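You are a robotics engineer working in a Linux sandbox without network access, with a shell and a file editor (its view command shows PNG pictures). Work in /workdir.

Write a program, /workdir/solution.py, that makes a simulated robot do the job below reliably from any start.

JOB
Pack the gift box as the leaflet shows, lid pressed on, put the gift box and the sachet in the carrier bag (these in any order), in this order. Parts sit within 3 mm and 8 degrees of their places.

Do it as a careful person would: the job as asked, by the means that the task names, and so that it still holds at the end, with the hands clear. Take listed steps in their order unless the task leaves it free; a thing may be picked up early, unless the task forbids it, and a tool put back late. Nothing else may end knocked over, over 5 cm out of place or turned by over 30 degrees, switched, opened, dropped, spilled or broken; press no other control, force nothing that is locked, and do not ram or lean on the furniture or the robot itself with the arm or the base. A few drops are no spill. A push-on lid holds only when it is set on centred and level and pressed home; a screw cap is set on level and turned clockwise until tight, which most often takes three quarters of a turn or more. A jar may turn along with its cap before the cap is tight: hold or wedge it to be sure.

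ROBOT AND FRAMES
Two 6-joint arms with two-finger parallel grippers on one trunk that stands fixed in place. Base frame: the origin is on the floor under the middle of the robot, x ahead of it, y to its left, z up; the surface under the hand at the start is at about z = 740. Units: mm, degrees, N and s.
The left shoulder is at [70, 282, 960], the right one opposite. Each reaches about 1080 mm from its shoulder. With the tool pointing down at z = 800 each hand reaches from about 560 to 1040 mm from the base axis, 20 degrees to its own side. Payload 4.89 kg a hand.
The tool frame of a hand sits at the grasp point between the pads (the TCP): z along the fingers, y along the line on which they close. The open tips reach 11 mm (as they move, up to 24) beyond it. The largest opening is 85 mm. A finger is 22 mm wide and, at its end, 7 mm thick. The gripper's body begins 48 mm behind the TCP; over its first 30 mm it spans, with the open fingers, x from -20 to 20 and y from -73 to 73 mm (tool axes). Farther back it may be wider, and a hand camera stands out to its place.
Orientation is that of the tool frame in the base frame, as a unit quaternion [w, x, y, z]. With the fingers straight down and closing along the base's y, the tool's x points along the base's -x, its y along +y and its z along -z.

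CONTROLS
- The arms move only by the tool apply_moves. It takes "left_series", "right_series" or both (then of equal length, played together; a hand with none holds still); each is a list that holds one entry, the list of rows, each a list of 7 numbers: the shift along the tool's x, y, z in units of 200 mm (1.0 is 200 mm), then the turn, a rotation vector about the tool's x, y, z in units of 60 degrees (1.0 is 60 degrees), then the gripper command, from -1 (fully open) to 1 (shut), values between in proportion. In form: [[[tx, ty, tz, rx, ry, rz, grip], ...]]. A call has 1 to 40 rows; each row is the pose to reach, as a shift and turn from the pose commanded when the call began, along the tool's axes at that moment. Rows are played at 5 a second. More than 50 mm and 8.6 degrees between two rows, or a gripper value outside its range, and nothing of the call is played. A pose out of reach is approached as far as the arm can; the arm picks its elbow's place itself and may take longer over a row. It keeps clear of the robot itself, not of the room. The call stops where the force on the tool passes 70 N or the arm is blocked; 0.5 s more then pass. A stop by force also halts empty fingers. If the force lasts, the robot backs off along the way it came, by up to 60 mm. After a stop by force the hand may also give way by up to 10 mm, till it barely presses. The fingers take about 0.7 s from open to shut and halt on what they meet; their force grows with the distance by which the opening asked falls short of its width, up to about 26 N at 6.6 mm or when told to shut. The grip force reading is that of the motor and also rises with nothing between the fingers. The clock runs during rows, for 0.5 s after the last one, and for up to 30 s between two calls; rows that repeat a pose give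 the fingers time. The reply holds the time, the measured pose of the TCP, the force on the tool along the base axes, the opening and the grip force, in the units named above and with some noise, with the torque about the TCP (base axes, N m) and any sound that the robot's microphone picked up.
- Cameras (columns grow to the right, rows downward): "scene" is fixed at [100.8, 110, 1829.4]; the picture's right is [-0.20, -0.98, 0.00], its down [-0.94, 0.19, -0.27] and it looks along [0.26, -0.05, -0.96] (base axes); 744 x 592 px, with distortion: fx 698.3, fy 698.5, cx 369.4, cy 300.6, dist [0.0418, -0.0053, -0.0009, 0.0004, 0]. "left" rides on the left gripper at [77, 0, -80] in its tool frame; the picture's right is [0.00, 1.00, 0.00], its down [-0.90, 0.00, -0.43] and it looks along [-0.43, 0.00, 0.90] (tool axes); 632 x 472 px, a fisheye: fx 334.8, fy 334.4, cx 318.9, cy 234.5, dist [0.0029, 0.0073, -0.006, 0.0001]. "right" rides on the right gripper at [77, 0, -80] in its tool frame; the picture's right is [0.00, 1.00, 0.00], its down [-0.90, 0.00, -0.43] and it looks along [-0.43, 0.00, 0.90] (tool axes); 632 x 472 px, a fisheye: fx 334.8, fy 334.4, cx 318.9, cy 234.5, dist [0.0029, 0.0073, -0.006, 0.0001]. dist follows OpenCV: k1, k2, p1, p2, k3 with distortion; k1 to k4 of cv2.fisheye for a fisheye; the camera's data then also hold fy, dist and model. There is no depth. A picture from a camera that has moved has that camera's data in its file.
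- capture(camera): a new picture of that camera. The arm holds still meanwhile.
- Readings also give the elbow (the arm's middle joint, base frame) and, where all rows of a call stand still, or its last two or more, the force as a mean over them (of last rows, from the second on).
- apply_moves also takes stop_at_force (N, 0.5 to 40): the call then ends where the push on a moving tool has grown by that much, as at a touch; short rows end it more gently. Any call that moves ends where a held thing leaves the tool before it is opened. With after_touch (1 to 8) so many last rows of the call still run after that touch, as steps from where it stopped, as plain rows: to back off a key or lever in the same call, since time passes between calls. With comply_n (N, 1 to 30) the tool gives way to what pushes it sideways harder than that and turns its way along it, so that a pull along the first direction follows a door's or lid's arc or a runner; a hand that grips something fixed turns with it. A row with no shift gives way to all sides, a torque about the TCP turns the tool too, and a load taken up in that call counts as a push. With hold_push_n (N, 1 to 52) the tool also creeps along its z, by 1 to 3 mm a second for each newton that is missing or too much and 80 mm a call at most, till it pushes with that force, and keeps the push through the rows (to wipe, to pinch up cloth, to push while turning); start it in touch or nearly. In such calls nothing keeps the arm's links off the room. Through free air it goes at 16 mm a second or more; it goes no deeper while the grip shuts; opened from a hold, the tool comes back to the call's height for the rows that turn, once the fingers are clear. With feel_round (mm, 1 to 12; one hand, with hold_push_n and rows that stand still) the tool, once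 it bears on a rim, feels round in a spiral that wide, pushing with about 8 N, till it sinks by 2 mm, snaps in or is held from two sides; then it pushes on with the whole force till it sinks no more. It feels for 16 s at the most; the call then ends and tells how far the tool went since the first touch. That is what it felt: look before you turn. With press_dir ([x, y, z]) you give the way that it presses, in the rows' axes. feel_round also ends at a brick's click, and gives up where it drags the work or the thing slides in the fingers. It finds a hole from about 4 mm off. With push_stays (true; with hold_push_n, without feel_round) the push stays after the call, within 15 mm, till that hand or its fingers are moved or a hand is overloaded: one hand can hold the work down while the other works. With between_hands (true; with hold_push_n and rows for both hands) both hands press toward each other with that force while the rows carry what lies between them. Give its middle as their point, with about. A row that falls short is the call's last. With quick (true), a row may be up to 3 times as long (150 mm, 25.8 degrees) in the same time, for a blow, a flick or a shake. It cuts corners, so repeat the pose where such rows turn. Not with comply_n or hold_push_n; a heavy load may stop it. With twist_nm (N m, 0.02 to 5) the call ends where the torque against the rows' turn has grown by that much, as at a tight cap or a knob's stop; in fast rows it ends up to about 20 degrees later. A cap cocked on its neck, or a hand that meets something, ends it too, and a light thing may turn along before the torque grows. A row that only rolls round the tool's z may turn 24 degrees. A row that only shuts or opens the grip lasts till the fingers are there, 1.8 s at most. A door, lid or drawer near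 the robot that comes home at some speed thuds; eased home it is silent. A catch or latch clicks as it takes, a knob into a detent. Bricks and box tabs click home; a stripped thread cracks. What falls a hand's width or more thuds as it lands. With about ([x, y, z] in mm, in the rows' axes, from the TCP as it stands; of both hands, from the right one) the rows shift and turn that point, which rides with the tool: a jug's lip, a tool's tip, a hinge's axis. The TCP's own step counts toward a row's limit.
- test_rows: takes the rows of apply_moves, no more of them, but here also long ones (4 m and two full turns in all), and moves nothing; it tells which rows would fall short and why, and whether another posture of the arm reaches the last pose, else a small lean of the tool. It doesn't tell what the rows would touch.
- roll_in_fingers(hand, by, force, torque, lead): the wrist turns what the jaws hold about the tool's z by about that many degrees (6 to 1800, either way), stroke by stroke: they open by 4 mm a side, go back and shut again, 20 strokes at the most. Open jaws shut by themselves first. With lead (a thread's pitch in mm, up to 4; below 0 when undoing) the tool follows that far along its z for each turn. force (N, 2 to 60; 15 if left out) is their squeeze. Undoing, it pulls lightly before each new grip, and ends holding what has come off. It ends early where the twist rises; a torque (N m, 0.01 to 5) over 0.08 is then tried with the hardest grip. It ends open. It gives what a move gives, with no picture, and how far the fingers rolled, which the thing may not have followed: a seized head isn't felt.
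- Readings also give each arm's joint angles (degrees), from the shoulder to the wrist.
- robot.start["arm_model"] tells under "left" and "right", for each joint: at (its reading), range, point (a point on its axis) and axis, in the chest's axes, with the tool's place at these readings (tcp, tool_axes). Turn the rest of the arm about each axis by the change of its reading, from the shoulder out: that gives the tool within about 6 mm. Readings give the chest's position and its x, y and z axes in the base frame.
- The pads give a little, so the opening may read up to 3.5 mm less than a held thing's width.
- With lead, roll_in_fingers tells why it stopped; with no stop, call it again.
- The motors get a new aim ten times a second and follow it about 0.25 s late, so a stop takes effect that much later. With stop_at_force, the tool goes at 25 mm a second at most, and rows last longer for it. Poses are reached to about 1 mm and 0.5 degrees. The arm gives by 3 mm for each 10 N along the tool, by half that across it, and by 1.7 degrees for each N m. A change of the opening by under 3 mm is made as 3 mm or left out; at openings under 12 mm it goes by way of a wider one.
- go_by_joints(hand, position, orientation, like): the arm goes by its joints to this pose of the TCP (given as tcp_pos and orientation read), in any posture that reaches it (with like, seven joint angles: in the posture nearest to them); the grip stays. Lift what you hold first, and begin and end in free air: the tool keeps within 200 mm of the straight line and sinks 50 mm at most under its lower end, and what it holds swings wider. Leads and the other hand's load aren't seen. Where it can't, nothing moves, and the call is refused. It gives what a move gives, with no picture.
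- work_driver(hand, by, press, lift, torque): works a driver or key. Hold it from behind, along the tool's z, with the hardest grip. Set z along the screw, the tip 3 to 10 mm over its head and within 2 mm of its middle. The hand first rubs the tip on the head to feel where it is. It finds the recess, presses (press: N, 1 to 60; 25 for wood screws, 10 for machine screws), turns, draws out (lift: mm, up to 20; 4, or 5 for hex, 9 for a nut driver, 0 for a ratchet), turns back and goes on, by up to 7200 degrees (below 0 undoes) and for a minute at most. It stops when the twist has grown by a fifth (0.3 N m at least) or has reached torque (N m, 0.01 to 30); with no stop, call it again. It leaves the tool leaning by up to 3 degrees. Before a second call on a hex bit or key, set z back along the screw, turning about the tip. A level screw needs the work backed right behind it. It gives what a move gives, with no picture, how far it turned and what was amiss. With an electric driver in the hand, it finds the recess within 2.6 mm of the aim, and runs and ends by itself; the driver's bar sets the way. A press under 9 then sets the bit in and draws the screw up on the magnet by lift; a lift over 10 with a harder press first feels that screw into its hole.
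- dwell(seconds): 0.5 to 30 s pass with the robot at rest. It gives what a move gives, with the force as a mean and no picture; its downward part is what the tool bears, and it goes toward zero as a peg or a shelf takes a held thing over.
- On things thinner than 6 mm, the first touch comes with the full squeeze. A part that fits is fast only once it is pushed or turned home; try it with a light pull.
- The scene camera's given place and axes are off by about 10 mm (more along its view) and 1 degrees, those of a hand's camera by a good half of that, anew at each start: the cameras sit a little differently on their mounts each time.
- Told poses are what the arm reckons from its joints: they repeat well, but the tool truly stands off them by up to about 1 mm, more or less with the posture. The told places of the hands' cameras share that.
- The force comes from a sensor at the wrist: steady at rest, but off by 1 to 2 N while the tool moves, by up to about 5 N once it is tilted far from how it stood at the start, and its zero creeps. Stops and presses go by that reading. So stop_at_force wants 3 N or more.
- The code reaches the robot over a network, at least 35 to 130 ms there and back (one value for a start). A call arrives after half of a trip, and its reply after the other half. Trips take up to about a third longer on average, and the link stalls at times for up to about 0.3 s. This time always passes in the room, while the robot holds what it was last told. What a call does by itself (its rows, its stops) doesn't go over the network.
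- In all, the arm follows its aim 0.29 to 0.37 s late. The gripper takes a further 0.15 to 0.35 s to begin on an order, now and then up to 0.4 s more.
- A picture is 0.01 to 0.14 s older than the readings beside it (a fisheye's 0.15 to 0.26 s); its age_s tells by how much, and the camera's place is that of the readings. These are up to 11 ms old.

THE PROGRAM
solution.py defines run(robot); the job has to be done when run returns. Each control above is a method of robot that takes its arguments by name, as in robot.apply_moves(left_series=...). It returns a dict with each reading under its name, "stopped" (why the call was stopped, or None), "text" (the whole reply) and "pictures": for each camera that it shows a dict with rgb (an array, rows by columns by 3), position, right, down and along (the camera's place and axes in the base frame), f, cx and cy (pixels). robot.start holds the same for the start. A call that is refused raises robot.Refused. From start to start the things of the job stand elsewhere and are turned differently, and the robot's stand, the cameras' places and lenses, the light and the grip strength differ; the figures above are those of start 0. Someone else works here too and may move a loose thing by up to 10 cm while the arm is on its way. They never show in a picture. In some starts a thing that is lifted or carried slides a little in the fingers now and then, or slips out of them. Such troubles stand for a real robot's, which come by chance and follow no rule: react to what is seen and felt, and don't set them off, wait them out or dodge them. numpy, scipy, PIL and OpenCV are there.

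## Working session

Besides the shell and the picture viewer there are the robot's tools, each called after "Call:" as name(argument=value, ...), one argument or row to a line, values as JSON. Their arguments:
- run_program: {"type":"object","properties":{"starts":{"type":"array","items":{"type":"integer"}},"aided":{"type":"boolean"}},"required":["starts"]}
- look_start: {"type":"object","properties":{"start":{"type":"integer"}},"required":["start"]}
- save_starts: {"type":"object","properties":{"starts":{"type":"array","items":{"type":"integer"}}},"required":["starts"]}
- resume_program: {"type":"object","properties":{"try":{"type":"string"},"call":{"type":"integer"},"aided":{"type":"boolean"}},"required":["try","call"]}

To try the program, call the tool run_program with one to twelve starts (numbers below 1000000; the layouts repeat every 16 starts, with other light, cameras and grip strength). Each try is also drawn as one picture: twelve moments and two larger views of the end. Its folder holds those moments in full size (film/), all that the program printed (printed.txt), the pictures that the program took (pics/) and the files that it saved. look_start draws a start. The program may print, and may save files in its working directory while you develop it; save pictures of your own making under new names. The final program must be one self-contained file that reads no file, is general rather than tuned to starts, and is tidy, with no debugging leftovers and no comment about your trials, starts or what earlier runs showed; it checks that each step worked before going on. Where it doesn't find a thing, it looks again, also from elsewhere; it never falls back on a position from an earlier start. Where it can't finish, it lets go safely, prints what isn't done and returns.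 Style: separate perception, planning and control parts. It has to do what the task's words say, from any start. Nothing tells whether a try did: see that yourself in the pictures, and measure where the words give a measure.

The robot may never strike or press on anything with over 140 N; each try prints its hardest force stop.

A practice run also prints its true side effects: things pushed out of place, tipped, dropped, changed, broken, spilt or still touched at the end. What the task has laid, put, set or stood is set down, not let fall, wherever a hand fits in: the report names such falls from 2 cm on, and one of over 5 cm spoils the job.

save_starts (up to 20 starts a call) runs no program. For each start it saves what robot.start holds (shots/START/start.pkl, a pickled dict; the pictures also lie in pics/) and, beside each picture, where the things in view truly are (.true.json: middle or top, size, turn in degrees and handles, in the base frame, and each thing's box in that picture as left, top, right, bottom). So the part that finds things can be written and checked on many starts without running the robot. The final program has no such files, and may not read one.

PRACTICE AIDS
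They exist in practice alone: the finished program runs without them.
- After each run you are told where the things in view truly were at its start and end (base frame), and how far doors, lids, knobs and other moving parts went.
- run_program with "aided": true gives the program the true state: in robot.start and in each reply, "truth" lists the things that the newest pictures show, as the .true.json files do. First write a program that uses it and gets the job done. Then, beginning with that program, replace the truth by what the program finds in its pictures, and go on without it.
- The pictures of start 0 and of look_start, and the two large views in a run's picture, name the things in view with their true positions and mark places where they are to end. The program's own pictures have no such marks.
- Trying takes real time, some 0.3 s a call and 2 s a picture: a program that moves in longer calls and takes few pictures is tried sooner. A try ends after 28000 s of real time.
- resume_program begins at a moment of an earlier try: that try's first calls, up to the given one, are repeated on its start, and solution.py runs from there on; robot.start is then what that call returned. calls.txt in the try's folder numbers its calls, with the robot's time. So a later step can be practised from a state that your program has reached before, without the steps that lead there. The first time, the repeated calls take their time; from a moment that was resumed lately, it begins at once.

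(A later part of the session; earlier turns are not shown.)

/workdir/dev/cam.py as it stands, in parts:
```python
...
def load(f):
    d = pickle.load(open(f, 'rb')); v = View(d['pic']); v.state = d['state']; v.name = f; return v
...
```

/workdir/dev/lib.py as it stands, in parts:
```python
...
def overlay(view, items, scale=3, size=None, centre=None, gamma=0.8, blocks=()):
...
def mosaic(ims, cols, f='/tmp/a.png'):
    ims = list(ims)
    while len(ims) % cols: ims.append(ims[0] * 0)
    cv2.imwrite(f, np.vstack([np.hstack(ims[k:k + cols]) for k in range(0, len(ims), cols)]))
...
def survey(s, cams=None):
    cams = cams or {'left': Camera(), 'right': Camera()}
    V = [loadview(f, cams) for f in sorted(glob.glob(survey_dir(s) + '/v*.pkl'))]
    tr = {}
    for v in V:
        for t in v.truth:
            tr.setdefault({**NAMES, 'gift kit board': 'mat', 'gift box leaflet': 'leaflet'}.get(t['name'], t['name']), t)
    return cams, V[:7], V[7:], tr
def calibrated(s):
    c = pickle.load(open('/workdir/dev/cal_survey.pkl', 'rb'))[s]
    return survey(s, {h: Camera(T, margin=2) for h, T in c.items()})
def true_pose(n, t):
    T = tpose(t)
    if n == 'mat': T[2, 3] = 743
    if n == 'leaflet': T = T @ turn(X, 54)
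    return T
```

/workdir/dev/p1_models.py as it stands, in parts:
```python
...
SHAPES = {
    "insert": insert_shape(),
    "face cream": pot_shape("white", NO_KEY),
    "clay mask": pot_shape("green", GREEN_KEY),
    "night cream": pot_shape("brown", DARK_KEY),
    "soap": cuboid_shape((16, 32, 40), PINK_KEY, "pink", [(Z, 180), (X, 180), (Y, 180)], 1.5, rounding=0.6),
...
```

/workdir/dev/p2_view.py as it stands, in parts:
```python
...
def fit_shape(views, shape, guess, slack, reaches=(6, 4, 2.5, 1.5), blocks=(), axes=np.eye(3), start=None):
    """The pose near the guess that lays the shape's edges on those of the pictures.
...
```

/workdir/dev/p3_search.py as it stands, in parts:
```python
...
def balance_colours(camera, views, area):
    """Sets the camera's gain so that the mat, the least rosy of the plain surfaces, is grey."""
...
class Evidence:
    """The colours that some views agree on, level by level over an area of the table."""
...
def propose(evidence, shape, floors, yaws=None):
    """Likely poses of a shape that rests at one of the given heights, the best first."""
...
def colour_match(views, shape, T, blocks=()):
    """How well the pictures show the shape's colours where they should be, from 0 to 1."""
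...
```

```bash
cd /workdir && cat dev/p3_search.py dev/p6_control.py dev/lib.py dev/dbg.py
```

```text
# ---- Searching for a shape by its colours --------------------------------------------

TABLE_TOP = 740.0
MAT_GREY = 150.0


def ramp(values, zero, one):
    return np.clip((values - zero) / (one - zero), 0, 1)


def tints(rgb):
    """Redness, yellowness, rosiness (which warm or cool light leaves alone) and brightness."""
    r, g, b = np.moveaxis(np.log(rgb / MAT_GREY + 0.02), -1, 0)
    return r - g, g - b, r - g - 0.7 * (g - b), np.maximum(np.maximum(r, g), b)


def colour_shares(rgb):
    """How well balanced colours match each of COLOURS, from 0 to 1."""
    red, yellow, rose, light = tints(rgb)
    plain = ramp(np.abs(yellow), 0.3, 0.18) * ramp(rose, 0.2, 0.13) * ramp(rose, -0.08, -0.03)
    reddish = ramp(yellow, -0.01, 0.05) * ramp(yellow, 0.75, 0.5)
    shares = {
        "gold": ramp(red, -0.1, -0.02) * ramp(light, -1.3, -0.9)
                * np.maximum(ramp(yellow, 0.12, 0.3) * ramp(rose, 0.08, -0.02), ramp(yellow, 0.4, 0.65)),
        "pink": ramp(rose, 0.12, 0.2) * ramp(yellow, 0.07, 0.0) * ramp(light, -0.6, -0.3),
        "green": ramp(red, -0.06, -0.14) * ramp(yellow, 0.06, 0.16),
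        "brown": ramp(rose, 0.14, 0.26) * reddish * ramp(light, 0.25, 0.05) * ramp(light, -1.3, -0.9),
        "copper": ramp(rose, 0.08, 0.14) * reddish,
        "white": plain * ramp(rose, 0.015, 0.045) * ramp(light, -0.15, 0.15),
        "dark": ramp(light, -0.4, -0.62) * ramp(yellow, 0.55, 0.35),
        "mat": plain * ramp(rose, 0.05, 0.02) * ramp(light, -0.9, -0.6),
    }
    return np.stack([shares[name] for name in COLOURS], -1)


def balance_colours(camera, views, area):
    """Sets the camera's gain so that the mat, the least rosy of the plain surfaces, is grey."""
    grid = np.stack(np.meshgrid(*(np.arange(low, high, 6) for low, high in area), [TABLE_TOP]), -1).reshape(-1, 3)
    rgb = np.vstack([sample(view.raw, view.pixels(grid)[None])[0][view.shows(grid)] for view in views])
    camera.gain = MAT_GREY / np.median(rgb[rgb.min(axis=1) > 0.6 * rgb.max(axis=1)], axis=0)
    for _ in range(2):
        _, yellow, rose, light = tints(rgb * camera.gain)
        plain = (np.abs(yellow) < 0.15) & (np.abs(rose) < 0.12) & (light > -0.55) & (rgb.max(axis=1) < 235)
        camera.gain = MAT_GREY / np.median(rgb[plain & (rose <= np.percentile(rose[plain], 40))], axis=0)


class Evidence:
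    """The colours that some views agree on, level by level over an area of the table."""

    def __init__(self, views, area, step, blocks):
        self.step, self.levels = step, {}
        self.grid = np.stack(np.meshgrid(*(np.arange(low, high, step) for low, high in area), indexing="ij"), -1)
        self.pictures = []
        for view in views:
            height, width = view.raw.shape[:2]
            coarse = np.stack(np.meshgrid(np.arange(0, width, 4), np.arange(0, height, 4)), -1) + 2.0
            depth = np.where(view.framed(coarse), view.free_way(view.rays(coarse), blocks), 0)
            shares = colour_shares(view.raw * view.camera.gain).astype(np.float32)
            self.pictures.append((view, shares, depth))

    def level(self, number):
        """For each colour, a map from -1/2 (not there) over 0 (not seen) to 1/2 (there)."""
        if number not in self.levels:
            points = np.dstack([self.grid, np.full(self.grid.shape[:2], number * self.step)])
            total, count = 0.0, 0.3
            for view, shares, depth in self.pictures:
                uv = view.pixels(points)
                u, v = np.moveaxis(np.clip(np.rint(uv), 0, np.array(shares.shape[1::-1]) - 1).astype(int), -1, 0)
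                seen = view.framed(uv) & (np.linalg.norm(points - view.T[:3, 3], axis=-1) < depth[v // 4, u // 4] + 3)
                total, count = total + (shares[v, u] - 0.5) * seen[..., None], count + seen[..., None]
            self.levels[number] = np.moveaxis(total / count, -1, 0).astype(np.float32, order="C")
        return self.levels[number]

    def match(self, points, colours, weights):
        """The weighted evidence at points that are given from each place of the grid."""
        score = np.zeros(self.grid.shape[:2], np.float32)
        rows, columns = score.shape
        for (i, j, k), colour, weight in zip(np.rint(points / self.step).astype(int), colours, weights):
            if abs(i) < rows and abs(j) < columns:
                source = self.level(k)[colour, max(i, 0):rows + min(i, 0), max(j, 0):columns + min(j, 0)]
                score[max(-i, 0):rows + min(-i, 0), max(-j, 0):columns + min(-j, 0)] += np.float32(weight) * source
        return score


def probes(shape, T):
    """Points that tell a resting shape from above: its own colours, and a halo without them."""
    colours = shape.paints[:, 6].astype(int)
    facing = shape.paints[:, 3:6] @ T[2, :3] > (0.3 if len(set(colours)) > 1 or min(shape.size) > 20 and shape.colour != COLOURS.index("copper") else -0.5)
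    points, colours = carry(T, shape.paints[facing, :3]), colours[facing]
    weights = 0.7 / np.bincount(colours)[colours] / len(set(colours))
    corners = carry(T, shape.corners)
    outline = corners[ConvexHull(corners[:, :2]).vertices]
    halo = []
    for a, b, side in sides_of(outline * (1, 1, 0)):
        count = int(np.linalg.norm(b - a) / 9) + 1
        halo += list(np.linspace(a, b, 2 * count + 1)[1::2] + 7 * side + np.percentile(points[:, 2], 70) * Z)
    halo = np.array(halo[::len(halo) // 30 + 1])
    return (np.vstack([points, halo]), np.concatenate([colours, np.full(len(halo), shape.colour)]),
            np.concatenate([weights, np.full(len(halo), -0.3 / len(halo))]))


def propose(evidence, shape, floors, yaws=None):
    """Likely poses of a shape that rests at one of the given heights, the best first."""
    found = []
    yaw_step = min(20.0, np.degrees(3 * evidence.step / shape.size.max()))
    for (up, period), floor in itertools.product(shape.rests, floors):
        rest = shape.resting(up, 0, (0, 0, floor))
        points, colours, weights = probes(shape, rest)
        for low, high in [yaws] if yaws else [(start, min(start + 180, max(period, 1))) for start in (0, 180)[:1 + (period > 180)]]:
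            turns = [turn(Z, yaw) for yaw in np.arange(low, high, yaw_step)]
            scores = np.array([evidence.match(carry(R, points), colours, weights) for R in turns])
            best = scores.max(axis=0)
            peaks = np.argwhere(best == ndimage.maximum_filter(best, 9))
            for i, j in sorted(peaks, key=lambda peak: -best[tuple(peak)])[:4]:
                found.append((float(best[i, j]), shift(*evidence.grid[i, j]) @ turns[scores[:, i, j].argmax()] @ rest))
    return sorted(found, key=lambda item: -item[0])


def colour_match(views, shape, T, blocks=()):
    """How well the pictures show the shape's colours where they should be, from 0 to 1."""
    points, normals = carry(T, shape.paints[:, :3]), shape.paints[:, 3:6] @ T[:3, :3].T
    colours = shape.paints[:, 6].astype(int)
    blocks = [*blocks, *(blind.moved(T) for blind in shape.blinds)]
    hits, counts = np.zeros((2, len(COLOURS)))
    for view in views:
        seen = view.shows(points, blocks) & ((unit(view.T[:3, 3] - points) * normals).sum(1) > 0.25)
        shares = colour_shares(sample(view.raw, view.pixels(points)[None])[0] * view.camera.gain)
        np.add.at(hits, colours[seen], shares[seen, colours[seen]])
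        np.add.at(counts, colours[seen], 1)
    shares = hits[counts > 2] / (counts[counts > 2] + 0.5)
    return float(np.exp(np.log(shares + 0.02).mean())) if len(shares) else 0.0

# ======================================================================================
# Control
# ======================================================================================

class Dropped(Trouble):
    """What the hand held has left it."""


def eased(start, end, step, turn_step=7.5, spin=None):
    """Poses on a straight line that start and end gently; step is the most mm for a row."""
    between, degrees = orientation_path(start, end, spin)
    length = np.linalg.norm(end[:3, 3] - start[:3, 3])
    count = int(np.ceil(max(length / step, degrees / turn_step, 1e-3) * 1.5))
    t = np.arange(1, count + 1) / count
    return [pose(start[:3, 3] + s * (end[:3, 3] - start[:3, 3]), between(s)) for s in t * t * (3 - 2 * t)]


def as_rows(base, poses, grip):
    """Rows for apply_moves or test_rows; the turns run on smoothly past half a turn."""
    rows, last = [], np.zeros(3)
    for T in poses:
        relative = inverse(base) @ T
        turning = rotation_vector(relative)
        last = min((turning, turning - 360 * unit(turning)), key=lambda v: np.linalg.norm(v - last))
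        rows.append([*map(float, relative[:3, 3] / 200), *map(float, last / 60), grip])
    return rows


class Hand:
    """One arm with its gripper and its camera."""

    def __init__(self, robot, side, readings):
        self.robot, self.side, self.readings = robot, side, readings
        self.camera = Camera()
        self.grip = float(np.clip(1 - 2 * self.opening / WIDEST, -1, 1))

    @property
    def T(self):
        w, x, y, z = self.readings[self.side + "_orientation"]
        return pose(self.readings[self.side + "_tcp_pos"], Rotation.from_quat([x, y, z, w]).as_matrix())

    @property
    def opening(self):
        return float(self.readings[self.side + "_opening"])

    @property
    def squeeze(self):
        return float(self.readings[self.side + "_gripper_force"])

    @property
    def force(self):
        return np.array(self.readings[self.side + "_ft_force"], float)

    @property
    def joints(self):
        return np.array(self.readings[self.side + "_joint angles"], float)

    def _send(self, rows, **options):
        try:
            reply = self.robot.apply_moves(**{self.side + "_series": [rows]}, **options)
        except self.robot.Refused as refusal:
            raise Trouble(f"a move was refused: {refusal}") from refusal
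        self.readings.update({key: value for key, value in reply.items() if key != "pictures"})
        return reply["stopped"]

    def play(self, poses, base=None, **options):
        """Goes through the poses; returns why the robot stopped early, or None."""
        base = self.T if base is None else base
        while poses:
            count = 1
            while count < min(40, len(poses)) and apart(base, poses[count])[1] < 150:
                count += 1
            stopped = self._send(as_rows(base, poses[:count], self.grip), **options)
            if stopped:
                return stopped
            base, poses = poses[count - 1], poses[count:]
        return None

    def glide(self, T, step=30.0, base=None):
        base = self.T if base is None else base
        return self.play(eased(base, T, step) + [T, T], base)

    def feel(self, T, force, step=2.0, base=None):
        """Goes slowly to T, or till something pushes back with that force; True at a touch."""
        base = self.T if base is None else base
        between, degrees = orientation_path(base, T)
        count = int(np.ceil(max(apart(base, T)[0] / step, degrees / 3, 1)))
        line = [pose(base[:3, 3] + s * (T[:3, 3] - base[:3, 3]), between(s)) for s in np.arange(1, count + 1) / count]
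        return self.play(line + [T], base, stop_at_force=force)

    def fingers(self, opening):
        self.grip = float(np.clip(1 - 2 * opening / WIDEST, -1, 1))
        return self._send([[0.0] * 6 + [self.grip]] * 2)

    def look(self):
        picture = self.robot.capture(camera=self.side)["pictures"][self.side]
        return View(picture, self.camera, self.opening)

import glob, pickle, json, sys, time, os
src = ''.join(open(f).read() for f in sorted(glob.glob('/workdir/dev/p[0-9]*_*.py')))
exec(compile(src, 'sol', 'exec'), globals())
np.set_printoptions(precision=2, suppress=True, linewidth=170)
NAMES = {'gift box': 'box', 'black box insert': 'insert', 'mini face cream pot': 'face cream', 'mini clay mask pot': 'clay mask', 'mini night cream pot': 'night cream', 'pink guest soap': 'soap', 'small thank-you tag': 'tag', 'gold box lid': 'lid', 'sachet': 'sachet', 'carrier bag': 'bag'}
def truth_of(s):
    out = {}
    for c in ('scene', 'left', 'right'):
        for t in json.load(open(f'/workdir/shots/{s % 16}/pics/000_{c}.true.json'))['things']:
            if t['name'] in NAMES: out.setdefault(NAMES[t['name']], t)
    return out
def tpose(t): return pose(t['centre']) @ turn(Z, t.get('yaw', -90))
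def toolpose(st, h):
    q = st[h + '_orientation']; return pose(st[h + '_tcp_pos'], Rotation.from_quat(list(q[1:]) + [q[0]]).as_matrix())
def loadview(f, cam, w=85):
    d = pickle.load(open(f, 'rb'))
    if 'png' in d['pic']: d['pic']['rgb'] = cv2.imdecode(d['pic']['png'], 1)
    v = View(d['pic'], cam[d['side']] if isinstance(cam, dict) else cam, d.get('opening', w)); v.rgb = d['pic']['rgb']; v.truth = d.get('truth'); v.side = d.get('side'); return v
def overlay(view, items, scale=3, size=None, centre=None, gamma=0.8, blocks=()):
    im = cv2.resize((255 * np.clip(view.raw / 255, 0, 1) ** gamma).astype(np.uint8)[..., ::-1].copy(), None, fx=scale, fy=scale, interpolation=cv2.INTER_CUBIC)
    for shape, T in items:
        e = find_edges(view, shape, T, 1.5, blocks)
        for uv, w, o in zip(view.pixels(e.points), e.weight / e.expected, e.offset):
            cv2.circle(im, tuple(int(round(x * 4)) for x in (uv + 0.5) * scale - 0.5), 4, (0, 255, 0) if w > 0.3 and abs(o) < 1 else (0, 0, 255), -1, shift=2)
    if size:
        c = (view.pixels(items[0][1][:3, 3]) if centre is None else np.array(centre)) * scale
        im = cv2.getRectSubPix(im, size, (float(c[0]), float(c[1])))
    return im
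def mosaic(ims, cols, f='/tmp/a.png'):
    ims = list(ims)
    while len(ims) % cols: ims.append(ims[0] * 0)
    cv2.imwrite(f, np.vstack([np.hstack(ims[k:k + cols]) for k in range(0, len(ims), cols)]))
def survey_dir(s): return glob.glob(f'/workdir/runs/0[01][09]_start{s}')[0]
def survey(s, cams=None):
    cams = cams or {'left': Camera(), 'right': Camera()}
    V = [loadview(f, cams) for f in sorted(glob.glob(survey_dir(s) + '/v*.pkl'))]
    tr = {}
    for v in V:
        for t in v.truth:
            tr.setdefault({**NAMES, 'gift kit board': 'mat', 'gift box leaflet': 'leaflet'}.get(t['name'], t['name']), t)
    return cams, V[:7], V[7:], tr
def calibrated(s):
    c = pickle.load(open('/workdir/dev/cal_survey.pkl', 'rb'))[s]
    return survey(s, {h: Camera(T, margin=2) for h, T in c.items()})
def true_pose(n, t):
    T = tpose(t)
    if n == 'mat': T[2, 3] = 743
    if n == 'leaflet': T = T @ turn(X, 54)
    return T

# ---- development hooks ----
import pickle as _pk, time as _tm
np.set_printoptions(precision=2, suppress=True, linewidth=170)
_LOG = open('log.txt', 'w'); _N = [0, 0]; _T0 = _tm.time()
def LOG(*a):
    print(*a, file=_LOG, flush=True)
class _Spy:
    def __init__(s, r): s.r = r; s.start = r.start; s.Refused = r.Refused; s.last = dict(r.start)
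    def __getattr__(s, name):
        def call(**kw):
            _N[0] += 1
            rep = getattr(s.r, name)(**kw)
            if name == 'capture':
                c = kw['camera']; p = dict(rep['pictures'][c]); rgb = np.asarray(p.pop('rgb'))
                p['png'] = cv2.imencode('.png', rgb)[1]
                _pk.dump({'pic': p, 'opening': s.last.get(c + '_opening'), 'side': c, 'truth': rep.get('truth')}, open('v%03d.pkl' % _N[0], 'wb'))
                LOG('#%d' % _N[0], 'capture', c)
            elif name == 'test_rows':
                if 'every row' not in rep['text']: LOG('#%d' % _N[0], 'test', rep['text'][:200])
            else:
                s.last.update(rep)
                h = 'left' if 'left_series' in kw or kw.get('hand') == 'left' else 'right'
                extra = [l for l in rep['text'].split('\n') if not l.startswith(('left', 'right', 'chest', 'clock')) or 'short' in l]
                LOG('#%d' % _N[0], 't%.1f' % rep['clock'], h, {k: v for k, v in kw.items() if 'series' not in k} or '', rep[h + '_tcp_pos'], 'F', rep[h + '_ft_force'], 'w', rep[h + '_opening'], rep[h + '_gripper_force'], rep['stopped'] or '', extra or '')
            return rep
        return call
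_run = run
def run(robot):
    try: _run(_Spy(robot))
    finally: LOG('real', round(_tm.time() - _T0))
```

```bash
cd /workdir && cat dev/mech.py dev/mech2.py dev/survey.py; python -c "
import json
for s in range(16):
    out={}
    for c in ('scene','left','right'):
        for t in json.load(open(f'shots/{s}/pics/000_{c}.true.json'))['things']:
            out.setdefault(t['name'],t)
    if s in (0,10):
        for k,t in out.items(): print(s,{a:b for a,b in t.items() if a not in ('box',)})
"
```

```text
NAMES = {'gift box': 'box', 'black box insert': 'insert', 'mini face cream pot': 'face cream', 'mini clay mask pot': 'clay mask', 'mini night cream pot': 'night cream', 'pink guest soap': 'soap', 'small thank-you tag': 'tag', 'gold box lid': 'lid', 'sachet': 'sachet', 'carrier bag': 'bag'}
def run(robot):
    rd = {k: v for k, v in robot.start.items() if k != 'pictures'}
    L, R = Hand(robot, 'left', rd), Hand(robot, 'right', rd)
    W = {NAMES[t['name']]: pose(t['centre']) @ turn(Z, t.get('yaw', -90)) for t in robot.start['truth'] if t['name'] in NAMES}
    def go(h, T, top=900):
        a = h.T.copy(); a[2, 3] = max(a[2, 3], top); b = T.copy(); b[2, 3] = max(T[2, 3], top)
        spin = lean_and_yaw(T)[1] - lean_and_yaw(a)[1]
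        h.play(eased(h.T, a, 40) + eased(a, b, 45, spin=spin) + eased(b, T, 35) + [T, T])
    def viewpose(tgt, yaw, pitch, d):
        T = tool_down((0, 0, 0), yaw, pitch)
        return pose(tgt - carry(T, CAMERA_MOUNT[:3, 3] + d * unit([-0.3, 0, 0.95]))) @ T
    def cal(h, sg):
        mid = (W['insert'][:3, 3] + W['box'][:3, 3]) / 2; V = []
        for yaw, pitch, d in [(-85 * sg, 15, 270), (-85 * sg, -10, 190), (0, -20, 260), (0, 15, 210), (80 * sg, 10, 240)]:
            go(h, viewpose(mid, yaw, pitch, d)); V.append(h.look())
        P, s = calibrate(h.camera, V, [(SHAPES[n], W[n]) for n in ('insert', 'box')])
        W['insert'], W['box'] = P; h.camera.margin = 2
        LOG('cal', pose_error(h.camera.correction, np.eye(4)), s, P[0][:3, 3], P[1][:3, 3])
    go(L, tool_down((380, 420, 1050))); cal(R, -1); go(R, tool_down((350, -400, 1100)), 1100); cal(L, 1)
    def grasp(tip, closing, width):
        z = -Z; y = np.array(closing, float)
        return pose(np.array(tip) - tip_reach(width) * z, np.column_stack([np.cross(y, z), y, z]))
    def choose(Ts, yaw): return min(Ts, key=lambda T: abs(wrap(lean_and_yaw(T)[1] - yaw)))
    def pick(h, n, tips, closings, width, opening, yaw, shut=0):
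        G = min([grasp(t, c, width) for t, c in zip(tips, closings)], key=lambda G: abs(wrap(lean_and_yaw(W[n] @ G)[1] - yaw)))
        h.fingers(max(opening, 60))
        go(h, W[n] @ G @ shift(z=-75)); v1 = h.look()
        sh = SHAPES[n if n != 'pack' else 'lid']
        f = fit_shape([v1], sh, W[n], [5, 5, 1.5, 4, 4, 4], (10, 6, 4, 2.5, 1.5)); W[n] = f.T; LOG(n, 'hover', f.T[:3, 3], f.support)
        h.glide(W[n] @ G @ shift(z=-30)); v2 = h.look()
        f = fit_shape([v1, v2], sh, W[n], [5, 5, 1.5, 4, 4, 4]); W[n] = f.T; LOG(n, 'near', f.T[:3, 3], f.support, rotation_vector(f.T))
        h.fingers(opening)
        h.feel(W[n] @ G, 6, 4); h.fingers(shut)
        held = inverse(h.T) @ W[n]
        h.glide(shift(z=45) @ h.T, 15); v = h.look()
        f = fit_shape([v], sh, v.tool @ held, [3, 0.5, 1.5, 1, 5, 1], axes=v.tool[:3, :3])
        LOG(n, 'held', pose_error(inverse(v.tool) @ f.T, held), f.support, f.spread)
        return inverse(v.tool) @ f.T if n != 'tag' else held
    def place(h, n, held, base, rels, yaw, depth, opening, force=5):
        rel = min(rels, key=lambda r: abs(wrap(lean_and_yaw(W[base] @ r @ inverse(held))[1] - yaw)))
        V = []
        for up in ([(0, 0, depth + 55), (0, 0, depth + 6)] if n != 'lid' else [(0, 75, depth + 30), (0, 40, depth + 8)]):
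            go(h, W[base] @ pose(up) @ rel @ inverse(held), 0 if V else 900); v = h.look(); V.append(v)
            f = fit_shape([v], SHAPES[n], v.tool @ held, [3, 0.5, 1.5, 1, 5, 1], axes=v.tool[:3, :3])
            LOG(n, 'held', pose_error(inverse(v.tool) @ f.T, held), f.support); held = inverse(v.tool) @ f.T if n != 'tag' else held
            bl = [Block(f.T, SHAPES[n].size / 2)] + [Block(W[k], SHAPES[k].size / 2) for k in done if k != base and k != 'insert']
            f = fit_shape([v], SHAPES['seated insert' if base == 'insert' else base], W[base], [1, 1, 0.5, 0.3, 0.3, 1], (3, 2, 1.5), blocks=bl)
            LOG(base, 'seen', pose_error(f.T, W[base]), f.support, f.count, f.spread); W[base] = f.T
        goal = W[base] @ rel @ inverse(held)
        h.glide(shift(z=depth + 3) @ goal, 15, v.tool); LOG('err', pose_error(h.T, shift(z=depth + 3) @ goal))
        h.glide(shift(z=depth + 3) @ goal, 15); LOG('err', pose_error(h.T, shift(z=depth + 3) @ goal))
        st = h.feel(shift(z=-5) @ goal, force); LOG(n, 'seated', pose_error(h.T, goal), st)
        if n == 'lid':
            h.look()
            h.play([h.T] * 10, hold_push_n=15); LOG(n, 'pushed', pose_error(h.T, goal))
            h.play([h.T] * 10, hold_push_n=28); LOG(n, 'pushed', pose_error(h.T, goal))
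        h.fingers(opening); h.glide(h.T @ shift(z=-60), 15); h.fingers(70); v = h.look()
        f = fit_shape([v], SHAPES['seated insert' if n == 'insert' else n], W[base] @ rel, [2, 2, 2, 2, 2, 2], (4, 2.5, 1.5)); W[n] = f.T; done.append(n)
        LOG(n, 'check', pose_error(inverse(W[base]) @ f.T, rel), f.support)
    done = []
    _pk.dump((W, L.camera.correction, R.camera.correction), open('state0.pkl', 'wb'))
    two = [np.eye(4), turn(Z, 180)]
    held = pick(L, 'insert', [(-2.75, 0, -1)] * 2, [X, -X], 14, 28, 0)
    place(L, 'insert', held, 'box', [shift(z=7) @ r for r in two], 0, 15, 24)
    ring = [turn(Z, a) for a in range(0, 360, 5)]
    for n, x in zip(['face cream', 'clay mask', 'night cream'], WELLS_X):
        held = pick(L, n, [(0, 0, 6.5)] * 72, [r[:3, 0] for r in ring], 34, 52, 0)
        place(L, n, held, 'insert', [shift(x, 0, 8) @ r for r in ring], -90, 24, 44)
    held = pick(L, 'soap', [(0, 0, 6.5)] * 2, [Y, -Y], 32, 50, 0)
    place(L, 'soap', held, 'insert', [shift(POCKET_X, 0, 8) @ r for r in two], 90, 24, 42)
    held = pick(L, 'tag', [(0, 0, 10)] * 2, [Y, -Y], 2, 16, -80)
    place(L, 'tag', held, 'insert', [shift(SLOT_X, 0, 8) @ turn(Z, 90) @ r for r in two], 0, 24, 12.5, 4)
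    held = pick(L, 'lid', [(10, 0, 2), (-10, 0, 2)], [-Y, Y], 58, 72, -90)
    place(L, 'lid', held, 'insert', [shift(0, 0, 14.5) @ r for r in two], -90, 40, 68)
    go(L, tool_down((380, 420, 1050)))
    go(R, tool_down((400, -100, 1050), 0), 1100); R.look()
    _pk.dump((W, L.camera.correction, R.camera.correction), open('state.pkl', 'wb'))

def run(robot):
    rd = {k: v for k, v in robot.start.items() if k != 'pictures'}
    L, R = Hand(robot, 'left', rd), Hand(robot, 'right', rd)
    W, L.camera.correction, R.camera.correction = _pk.load(open('/workdir/runs/005_start3/state.pkl', 'rb'))
    L.camera.margin = R.camera.margin = 2
    def go(h, T, top=900):
        a = h.T.copy(); a[2, 3] = max(a[2, 3], top); b = T.copy(); b[2, 3] = max(T[2, 3], top)
        spin = lean_and_yaw(T)[1] - lean_and_yaw(a)[1]
        h.play(eased(h.T, a, 40) + eased(a, b, 45, spin=spin) + eased(b, T, 35) + [T, T])
    bag = np.array([531., -472, 743])
    go(R, tool_down((bag[0], bag[1] + 77, 1020), -90, 20), 1020); R.look()
    lid = levelled(W['lid'])
    yaw = wrap(heading(lid[:3, 0]) + 90, 180) - 90
    G = tool_down((*lid[:2, 3], 775 + tip_reach(58)), yaw)
    R.fingers(76); go(R, shift(z=60) @ G, 1000); R.look(); R.feel(G, 6, 4); R.fingers(0)
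    robot.dwell(seconds=1)
    R.glide(shift(z=30) @ G, 10); robot.dwell(seconds=1); R.look()
    go(R, tool_down((bag[0], bag[1] - 17, 1000), -90), 1040)
    R.glide(tool_down((bag[0], bag[1] - 17, 880), -90), 15)
    R.feel(tool_down((bag[0], bag[1] - 17, 780), -90), 5, 4)
    R.fingers(65); R.glide(shift(z=32) @ R.T, 10); R.fingers(0); R.look()
    for dx in (0, 3, 6):
        R.glide(tool_down((bag[0] + dx, bag[1], 870), -90), 10)
        for z in (890, 905, 920, 935):
            R.glide(tool_down((bag[0] + dx, bag[1], z), -90), 10)
            if R.force[2] < -0.8: LOG('HOOK', dx); break
        R.glide(tool_down((bag[0], bag[1], 860), -90), 10)
    R.glide(tool_down((bag[0], bag[1], 1000), -90), 10); R.look()
    S = pose((614, 175, 793.5)) @ turn(Z, -86)
    G = tool_down((614, 175, 831 + tip_reach(2)), -86)
    R.fingers(40); go(R, shift(z=60) @ G, 1000); v = R.look()
    f = fit_shape([v], SHAPES['sachet'], S, [5, 5, 1.5, 2, 2, 4], (10, 6, 4, 2.5, 1.5)); LOG('sachet', pose_error(f.T, S), f.support)
    R.feel(G, 6, 4); R.fingers(0); R.glide(shift(z=40) @ G, 10); R.look()
    goal = tool_down((bag[0], bag[1] + 98, G[2, 3] - 3), 0)
    go(R, shift(z=140) @ goal, 1000); R.look()
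    R.glide(shift(z=60) @ goal, 15); R.look()
    R.feel(shift(z=-8) @ goal, 3, 3); R.look()
    R.fingers(20); R.glide(shift(z=60) @ R.T, 10); R.glide(shift(z=80) @ R.T, 20)
    go(R, tool_down((bag[0], bag[1] - 40, 1020), 90, 20), 1020); R.fingers(85); R.look()

def run(robot):
    rd = {k: v for k, v in robot.start.items() if k != 'pictures'}
    L, R = Hand(robot, 'left', rd), Hand(robot, 'right', rd)
    def go(h, T):
        spin = lean_and_yaw(T)[1] - lean_and_yaw(h.T)[1]
        h.play(eased(h.T, T, 48, 8, spin=spin) + [T, T])
    def at(x, y, yaw, pitch, z=1010):
        T = tool_down((0, 0, z), yaw, pitch); c = carry(T, CAMERA_MOUNT[:3, 3])
        return shift(x - c[0], y - c[1]) @ T
    for h, s in ((L, 1), (R, -1)):
        go(h, tool_down((min(h.T[0, 3], 380), h.T[1, 3], 1050)))
        go(h, tool_down((330, 520 * s, 1050)))
    for T in [at(400, y, -90, 15) for y in (400, 260, 120, -20)] + [at(340, 0, 0, 10), at(330, 170, 0, -15), at(400, 40, 80, 5)]:
        go(L, T); L.look()
    go(L, tool_down((330, 520, 1050)))
    for T in [at(400, y, -90, 15) for y in (-440, -310, -180, 60)] + [at(340, 30, 0, 10), at(330, -120, 0, -15), at(400, -90, 80, 5)]:
        go(R, T); R.look()
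0 {'name': 'gift box', 'centre': [488.0, 34.0, 755.0], 'size': [190.0, 58.0, 18.0], 'yaw': -88.0, 'tilt': 0, 'foot_top_z': [746.0, 764.0]}
0 {'name': 'black box insert', 'centre': [408.0, 32.0, 758.0], 'size': [176.0, 44.0, 24.0], 'yaw': -88.0, 'tilt': 0, 'foot_top_z': [746.0, 770.0]}
0 {'name': 'mini face cream pot', 'centre': [375.0, 288.0, 766.0], 'size': [34.0, 34.0, 40.0], 'yaw': 140.0, 'tilt': 0, 'foot_top_z': [746.0, 786.0]}
0 {'name': 'mini clay mask pot', 'centre': [402.0, 352.0, 766.0], 'size': [34.0, 34.0, 40.0], 'yaw': -93.0, 'tilt': 0, 'foot_top_z': [746.0, 786.0]}
0 {'name': 'mini night cream pot', 'centre': [313.0, 206.0, 766.0], 'size': [34.0, 34.0, 40.0], 'yaw': 148.0, 'tilt': 0, 'foot_top_z': [746.0, 786.0]}
0 {'name': 'pink guest soap', 'centre': [529.0, 174.0, 766.0], 'size': [16.0, 32.0, 40.0], 'yaw': -165.0, 'tilt': 0, 'foot_top_z': [746.0, 786.0]}
0 {'name': 'small thank-you tag', 'centre': [398.0, 176.0, 766.0], 'size': [34.0, 2.0, 40.0], 'yaw': -88.0, 'tilt': 0, 'foot_top_z': [746.0, 786.0]}
0 {'name': 'gold box lid', 'centre': [297.0, -2.0, 767.0], 'size': [190.0, 58.0, 41.0], 'yaw': -78.0, 'tilt': 0, 'foot_top_z': [746.0, 787.0]}
0 {'name': 'carrier bag', 'centre': [431.0, -322.0, 802.0], 'corners': [[496.0, -440.0, 740.0], [496.0, -205.0, 740.0], [366.0, -204.0, 803.0], [366.0, -439.0, 740.0]], 'top_z': 972.0}
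0 {'name': 'sachet', 'centre': [616.0, 324.0, 752.0], 'size': [82.0, 34.0, 95.0], 'yaw': -113.0, 'tilt': 99, 'foot_top_z': [727.0, 778.0]}
10 {'name': 'gift box', 'centre': [571.0, -15.0, 755.0], 'size': [190.0, 58.0, 18.0], 'yaw': -90.0, 'tilt': 0, 'foot_top_z': [746.0, 764.0]}
10 {'name': 'black box insert', 'centre': [450.0, 20.0, 758.0], 'size': [176.0, 44.0, 24.0], 'yaw': 95.0, 'tilt': 0, 'foot_top_z': [746.0, 770.0]}
10 {'name': 'mini face cream pot', 'centre': [535.0, 150.0, 766.0], 'size': [34.0, 34.0, 40.0], 'yaw': 97.0, 'tilt': 0, 'foot_top_z': [746.0, 786.0]}
10 {'name': 'mini clay mask pot', 'centre': [633.0, 229.0, 757.0], 'size': [34.0, 34.0, 40.0], 'yaw': -93.0, 'tilt': 90, 'foot_top_z': [733.0, 780.0]}
10 {'name': 'mini night cream pot', 'centre': [528.0, 377.0, 763.0], 'size': [34.0, 34.0, 40.0], 'yaw': -163.0, 'tilt': 13, 'foot_top_z': [739.0, 787.0]}
10 {'name': 'pink guest soap', 'centre': [488.0, 275.0, 766.0], 'size': [16.0, 32.0, 40.0], 'yaw': 168.0, 'tilt': 0, 'foot_top_z': [746.0, 786.0]}
10 {'name': 'small thank-you tag', 'centre': [455.0, 156.0, 766.0], 'size': [34.0, 2.0, 40.0], 'yaw': -91.0, 'tilt': 0, 'foot_top_z': [746.0, 786.0]}
10 {'name': 'gold box lid', 'centre': [374.0, 13.0, 767.0], 'size': [190.0, 58.0, 41.0], 'yaw': -91.0, 'tilt': 0, 'foot_top_z': [746.0, 787.0]}
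10 {'name': 'carrier bag', 'centre': [481.0, -322.0, 802.0], 'corners': [[546.0, -440.0, 740.0], [546.0, -205.0, 740.0], [416.0, -204.0, 803.0], [416.0, -439.0, 740.0]], 'top_z': 972.0}
10 {'name': 'sachet', 'centre': [365.0, 388.0, 787.0], 'size': [82.0, 34.0, 95.0], 'yaw': 178.0, 'tilt': 0, 'foot_top_z': [740.0, 835.0]}
10 {'name': 'lip balm leaflet', 'centre': [689.0, 75.0, 1480.0], 'size': [420.0, 90.0, 301.0], 'yaw': -90.0, 'tilt': 0, 'foot_top_z': [1330.0, 1631.0]}
```

View /workdir/start0/pics/000_scene.png

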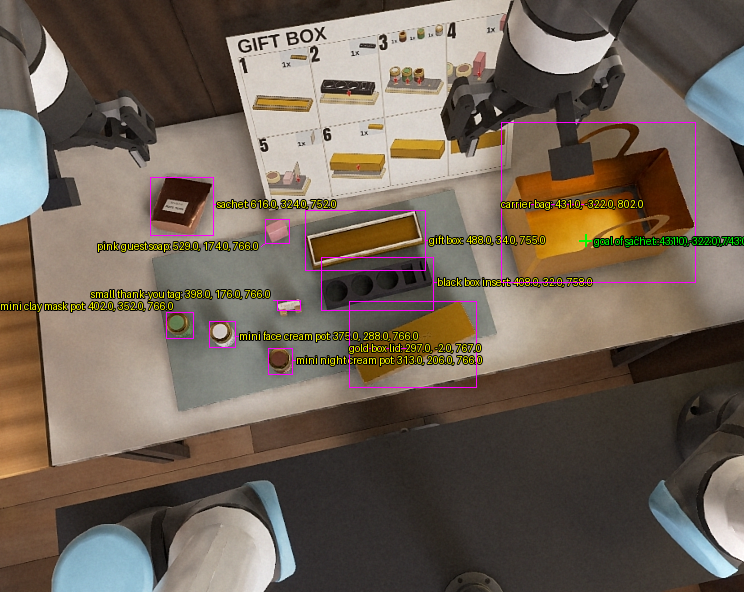

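```bash
cd /workdir && cat > /tmp/t1.py <<'E'
exec(open('/workdir/dev/lib.py').read())
for s in range(16,32):
    cams,VL,VR,tr=calibrated(s)
    o=[]
    for n in ['mat','leaflet','bag','box','insert','lid','face cream','clay mask','night cream','soap','tag','sachet']:
        t=tr.get(n)
        if t is None: o.append(n[:3]+':-'); continue
        c=t['centre']; o.append('%s %d,%d%s%s'%(n[:3],c[0],c[1],(' y%d'%t['yaw'] if 'yaw' in t and (n not in ('face cream','clay mask','night cream') or t['tilt']>40) else ''),(' T%d z%d'%(t['tilt'],c[2]) if t.get('tilt',0)>1 and n!='leaflet' else '')))
    print(s%16,'|'.join(o))
print([k for k in tr], tr['mat'], tr['leaflet'], tr['bag'])
E
python /tmp/t1.py
```

```text
0 mat 410,122 y-88|lea 667,-30 y-91|bag 431,-322|box 488,34 y-88|ins 408,32 y-88|lid 297,-2 y-78|fac 375,288|cla 403,352|nig 313,206|soa 529,174 y-165|tag 398,176 y-88|sac 616,324 y-113 T99 z752
1 mat 456,91 y-89|lea 717,-49 y-91|bag 481,-372|box 532,3 y-89|ins 461,-62 y90|lid 349,-65 y82|fac 367,268|cla 325,169|nig 554,165|soa 391,84 y-153|tag 445,146 y-89|sac 657,294 y-105 T99 z752
2 mat 516,108 y-90|lea 767,-22 y-90|bag 531,-322|box 613,-43 y-96|ins 511,18 y-90|lid 428,18 y-90|fac 588,379 T18 z764|cla 368,152 T12 z763|nig 438,256|soa 387,279 y-155|tag 506,163 y-90|sac 620,245 y61
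3 mat 511,-33 y-92|lea 766,-187 y-90|bag 531,-472|box 601,-104 y83|ins 504,-123 y-92|lid 382,-151 y-102|fac 388,38|cla 530,159|nig 443,99|soa 599,65 y64|tag 503,22 y-92|sac 614,175 y-86
4 mat 467,42 y-90|lea 717,-72 y-90|bag 481,-372|box 542,-48 y-90|ins 457,-72 y82|lid 336,-126 y82 T6 z766|fac 323,246 T15 z763|cla 554,89|nig 484,159|soa 475,44 y117|tag 457,97 y-90|sac 512,254 y148
5 mat 397,50 y-93|lea 675,-148 y-90|bag 431,-372|box 497,5 y81|ins 388,-39 y-93|lid 286,-127 y-95|fac 334,337|cla 518,175|nig 284,253|soa 536,300 y-108|tag 390,106 y-93|sac 424,297 y152
6 mat 463,95 y-92|lea 724,-36 y-90|bag 481,-322|box 535,2 y-92|ins 455,5 y-92|lid 372,8 y-92|fac 325,274 T14 z763|cla 340,153|nig 520,154|soa 397,135 y41|tag 455,150 y-92|sac 518,340 y-119
7 mat 467,50 y-88|lea 723,-54 y-91|bag 481,-372|box 533,9 y95|ins 465,-40 y-88|lid 365,-77 y110|fac 457,285|cla 316,257 T14 z763|nig 385,323 T14 z763|soa 350,193 y-149|tag 455,104 y-88|sac 574,310 y-175
8 mat 459,134 y-88|lea 717,28 y-90|bag 481,-272|box 547,95 y94|ins 464,61 y90|lid 374,41 y-88|fac 399,307|cla 311,336 T17 z764|nig 551,413 T14 z763|soa 580,334 y-168|tag 448,189 y-88|sac 578,273 y-177
9 mat 359,153 y-91|lea 619,67 y-90|bag 381,-272|box 400,122 y-178|ins 357,-16 y-95|lid 248,-1 y-91|fac 389,284|cla 259,146|nig 512,357|soa 201,301 y85 T90 z748|tag 350,208 y-91|sac 414,383 y-33
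10 mat 464,101 y-91|lea 717,-22 y-90|bag 481,-322|box 571,-15 y-90|ins 450,20 y95|lid 374,13 y-91|fac 535,150|cla 633,229 y-93 T90 z757|nig 528,377 T13 z763|soa 488,275 y168|tag 455,156 y-91|sac 365,388 y178
11 mat 366,58 y-90|lea 619,-104 y-90|bag 381,-372|box 454,-8 y-83|ins 361,-32 y-90|lid 231,-47 y77 T7 z766|fac 345,283|cla 235,330 T16 z763|nig 533,301 y-99 T90 z757|soa 218,114 y-71|tag 356,113 y-90|sac 460,203 y83
12 mat 456,8 y-92|lea 717,-122 y-90|bag 481,-422|box 527,-85 y-92|ins 447,-82 y-92|lid 344,-75 y-92|fac 319,153 T16 z763|cla 514,90|nig 316,93 T15 z763|soa 472,288 y137|tag 448,63 y-92|sac 373,261 y98
13 mat 416,58 y-90|lea 672,-94 y-91|bag 431,-372|box 491,-32 y-90|ins 411,-32 y-90|lid 309,-85 y-85|fac 270,132 T13 z763|cla 417,225|nig 298,308|soa 458,337 y57|tag 406,113 y-90|sac 545,255 y-88
14 mat 514,45 y-88|lea 772,-60 y-91|bag 531,-372|box 591,-43 y-88|ins 511,-45 y-88|lid 402,-93 y-76|fac 477,194|cla 439,72|nig 620,118|soa 357,112 y125 T90 z748|tag 502,99 y-88|sac 559,289 y156
15 mat 466,158 y-90|lea 709,63 y-90|bag 481,-272|box 541,68 y-90|ins 461,68 y-90|lid 378,68 y-90|fac 526,220|cla 554,428 T19 z764|nig 324,304 T17 z764|soa 473,373 y-167|tag 456,213 y-90|sac 564,298 y-100
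['box', 'insert', 'face cream', 'clay mask', 'night cream', 'soap', 'tag', 'lid', 'bag', 'sachet', 'mat', 'leaflet', 'red tape gun'] {'name': 'gift kit board', 'centre': [466.0, 158.0, 751.0], 'size': [520.0, 260.0, 22.0], 'yaw': -90.0, 'tilt': 0, 'foot_top_z': [740.0, 762.0]} {'name': 'gift box leaflet', 'centre': [709.0, 63.0, 873.0], 'size': [420.0, 193.0, 265.0], 'yaw': -90.0, 'tilt': 0, 'foot_top_z': [740.0, 1005.0]} {'name': 'carrier bag', 'centre': [481.0, -272.0, 802.0], 'corners': [[546.0, -390.0, 740.0], [546.0, -155.0, 740.0], [416.0, -154.0, 803.0], [416.0, -389.0, 740.0]], 'top_z': 972.0}
```

```bash
cd /workdir && cat > /tmp/t3.py <<'E'
exec(open('/workdir/dev/lib.py').read())
def err(n,T,t):
    P=true_pose(n,t); d=np.linalg.norm(T[:3,3]-P[:3,3])
    return d
names=sys.argv[2].split(',')
for s in eval(sys.argv[1]):
    cams,VL,VR,tr=survey(s)
    t0=time.time()
    area=[(150,750),(-250,500)]
    balance_colours(cams['left'],VL[:4],[(250,600),(-100,350)])
    ev=Evidence(VL[:4],[(100,900),(-650,600)],6,[])
    o=[]
    for n in names:
        sh=SHAPES[n]
        floors={'mat':[740],'leaflet':[740],'bag':[740]}.get(n,[746])
        c=propose(ev,sh,floors,(-100,-79) if n in('mat','leaflet') else None)
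        row=[]
        for sc,T in c[:3]:
            f=fit_shape(VL[:4],sh,T,[15,15,10,3,3,8],(14,10,6,4,2.5,1.5))
            row.append('%.2f s%.2f c%.2f d%.0f'%(sc,f.support,colour_match(VL[:4],sh,f.T),err(n,f.T,tr[n])))
        o.append(n+': '+' / '.join(row))
    print(s,'%.1fs'%(time.time()-t0),' || '.join(o),flush=True)
E
python /tmp/t3.py "range(16,32)" mat,leaflet
```

```text
16 0.7s mat: 0.25 s0.57 c0.69 d8 / 0.17 s0.31 c0.64 d71 / 0.08 s0.25 c0.57 d173 || leaflet: 0.08 s0.11 c0.30 d285 / 0.08 s0.15 c0.59 d140 / 0.07 s0.21 c0.68 d102
17 0.7s mat: 0.27 s0.64 c0.74 d9 / 0.23 s0.43 c0.70 d53 / 0.07 s0.31 c0.59 d184 || leaflet: 0.08 s0.19 c0.73 d129 / 0.07 s0.16 c0.77 d326 / 0.07 s0.11 c0.52 d161
18 0.7s mat: 0.19 s0.73 c0.72 d19 / 0.16 s0.47 c0.64 d84 / 0.16 s0.49 c0.67 d47 || leaflet: 0.06 s0.43 c0.89 d323 / 0.06 s0.43 c0.83 d309 / 0.05 s0.34 c0.90 d372
19 0.7s mat: 0.20 s0.50 c0.73 d6 / 0.17 s0.28 c0.66 d41 / 0.15 s0.25 c0.58 d80 || leaflet: 0.08 s0.00 c0.00 d483 / 0.07 s0.09 c0.77 d363 / 0.06 s0.10 c0.51 d366
20 0.7s mat: 0.27 s0.74 c0.79 d10 / 0.21 s0.49 c0.69 d41 / 0.18 s0.27 c0.63 d36 || leaflet: 0.08 s0.30 c0.51 d359 / 0.08 s0.45 c0.46 d309 / 0.08 s0.18 c0.70 d261
21 0.7s mat: 0.26 s0.49 c0.77 d8 / 0.18 s0.34 c0.69 d76 / 0.16 s0.31 c0.66 d103 || leaflet: 0.10 s0.18 c0.70 d439 / 0.08 s0.11 c0.60 d250 / 0.08 s0.09 c0.75 d277
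22 0.7s mat: 0.24 s0.76 c0.69 d3 / 0.16 s0.58 c0.62 d81 / 0.11 s0.24 c0.56 d70 || leaflet: 0.08 s0.16 c0.86 d318 / 0.07 s0.08 c0.81 d159 / 0.07 s0.04 c0.82 d542
23 0.7s mat: 0.23 s0.59 c0.71 d9 / 0.16 s0.36 c0.60 d90 / 0.04 s0.31 c0.54 d314 || leaflet: 0.08 s0.42 c0.65 d220 / 0.08 s0.28 c0.50 d332 / 0.08 s0.28 c0.50 d308
24 0.7s mat: 0.25 s0.77 c0.67 d11 / 0.17 s0.28 c0.56 d37 / 0.16 s0.57 c0.60 d85 || leaflet: 0.07 s0.16 c0.82 d254 / 0.07 s0.15 c0.80 d313 / 0.07 s0.19 c0.79 d215
25 0.7s mat: 0.27 s0.56 c0.72 d7 / 0.23 s0.35 c0.67 d28 / 0.17 s0.34 c0.62 d99 || leaflet: 0.10 s0.63 c0.65 d38 / 0.09 s0.45 c0.61 d44 / 0.08 s0.19 c0.73 d48
26 0.7s mat: 0.26 s0.49 c0.67 d10 / 0.16 s0.29 c0.57 d112 / 0.16 s0.21 c0.58 d37 || leaflet: 0.08 s0.21 c0.85 d326 / 0.07 s0.18 c0.81 d314 / 0.07 s0.15 c0.84 d257
27 0.7s mat: 0.30 s0.59 c0.82 d7 / 0.23 s0.37 c0.77 d28 / 0.21 s0.36 c0.65 d80 || leaflet: 0.09 s0.05 c0.50 d276 / 0.09 s0.06 c0.43 d355 / 0.08 s0.07 c0.75 d102
28 0.6s mat: 0.26 s0.54 c0.80 d4 / 0.19 s0.34 c0.68 d79 / 0.18 s0.31 c0.65 d110 || leaflet: 0.08 s0.14 c0.86 d312 / 0.08 s0.15 c0.87 d246 / 0.08 s0.37 c0.56 d270
29 0.6s mat: 0.24 s0.56 c0.78 d7 / 0.21 s0.33 c0.74 d43 / 0.20 s0.36 c0.71 d77 || leaflet: 0.08 s0.06 c0.78 d252 / 0.07 s0.10 c0.46 d345 / 0.07 s0.09 c0.46 d373
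30 0.6s mat: 0.24 s0.64 c0.78 d9 / 0.22 s0.49 c0.74 d50 / 0.19 s0.49 c0.70 d83 || leaflet: 0.06 s0.49 c0.89 d321 / 0.06 s0.07 c0.79 d337 / 0.06 s0.00 c0.00 d519
31 0.7s mat: 0.23 s0.67 c0.64 d4 / 0.14 s0.47 c0.55 d85 / 0.12 s0.30 c0.45 d28 || leaflet: 0.08 s0.82 c0.87 d17 / 0.08 s0.19 c0.80 d216 / 0.06 s0.40 c0.76 d55
```

```bash
cd /workdir && cat > /tmp/t4.py <<'E'
exec(open('/workdir/dev/lib.py').read())
s=int(sys.argv[1])
cams,VL,VR,tr=calibrated(s)
ims=[overlay(v,[(SHAPES['leaflet'],true_pose('leaflet',tr['leaflet'])),(SHAPES['mat'],true_pose('mat',tr['mat']))],1) for v in VL+VR]
ims=[cv2.resize(i,None,fx=0.62,fy=0.62,interpolation=cv2.INTER_AREA) for i in ims]
mosaic(ims[:12],4)
E
python /tmp/t4.py 26
```

```text
(no output)
```

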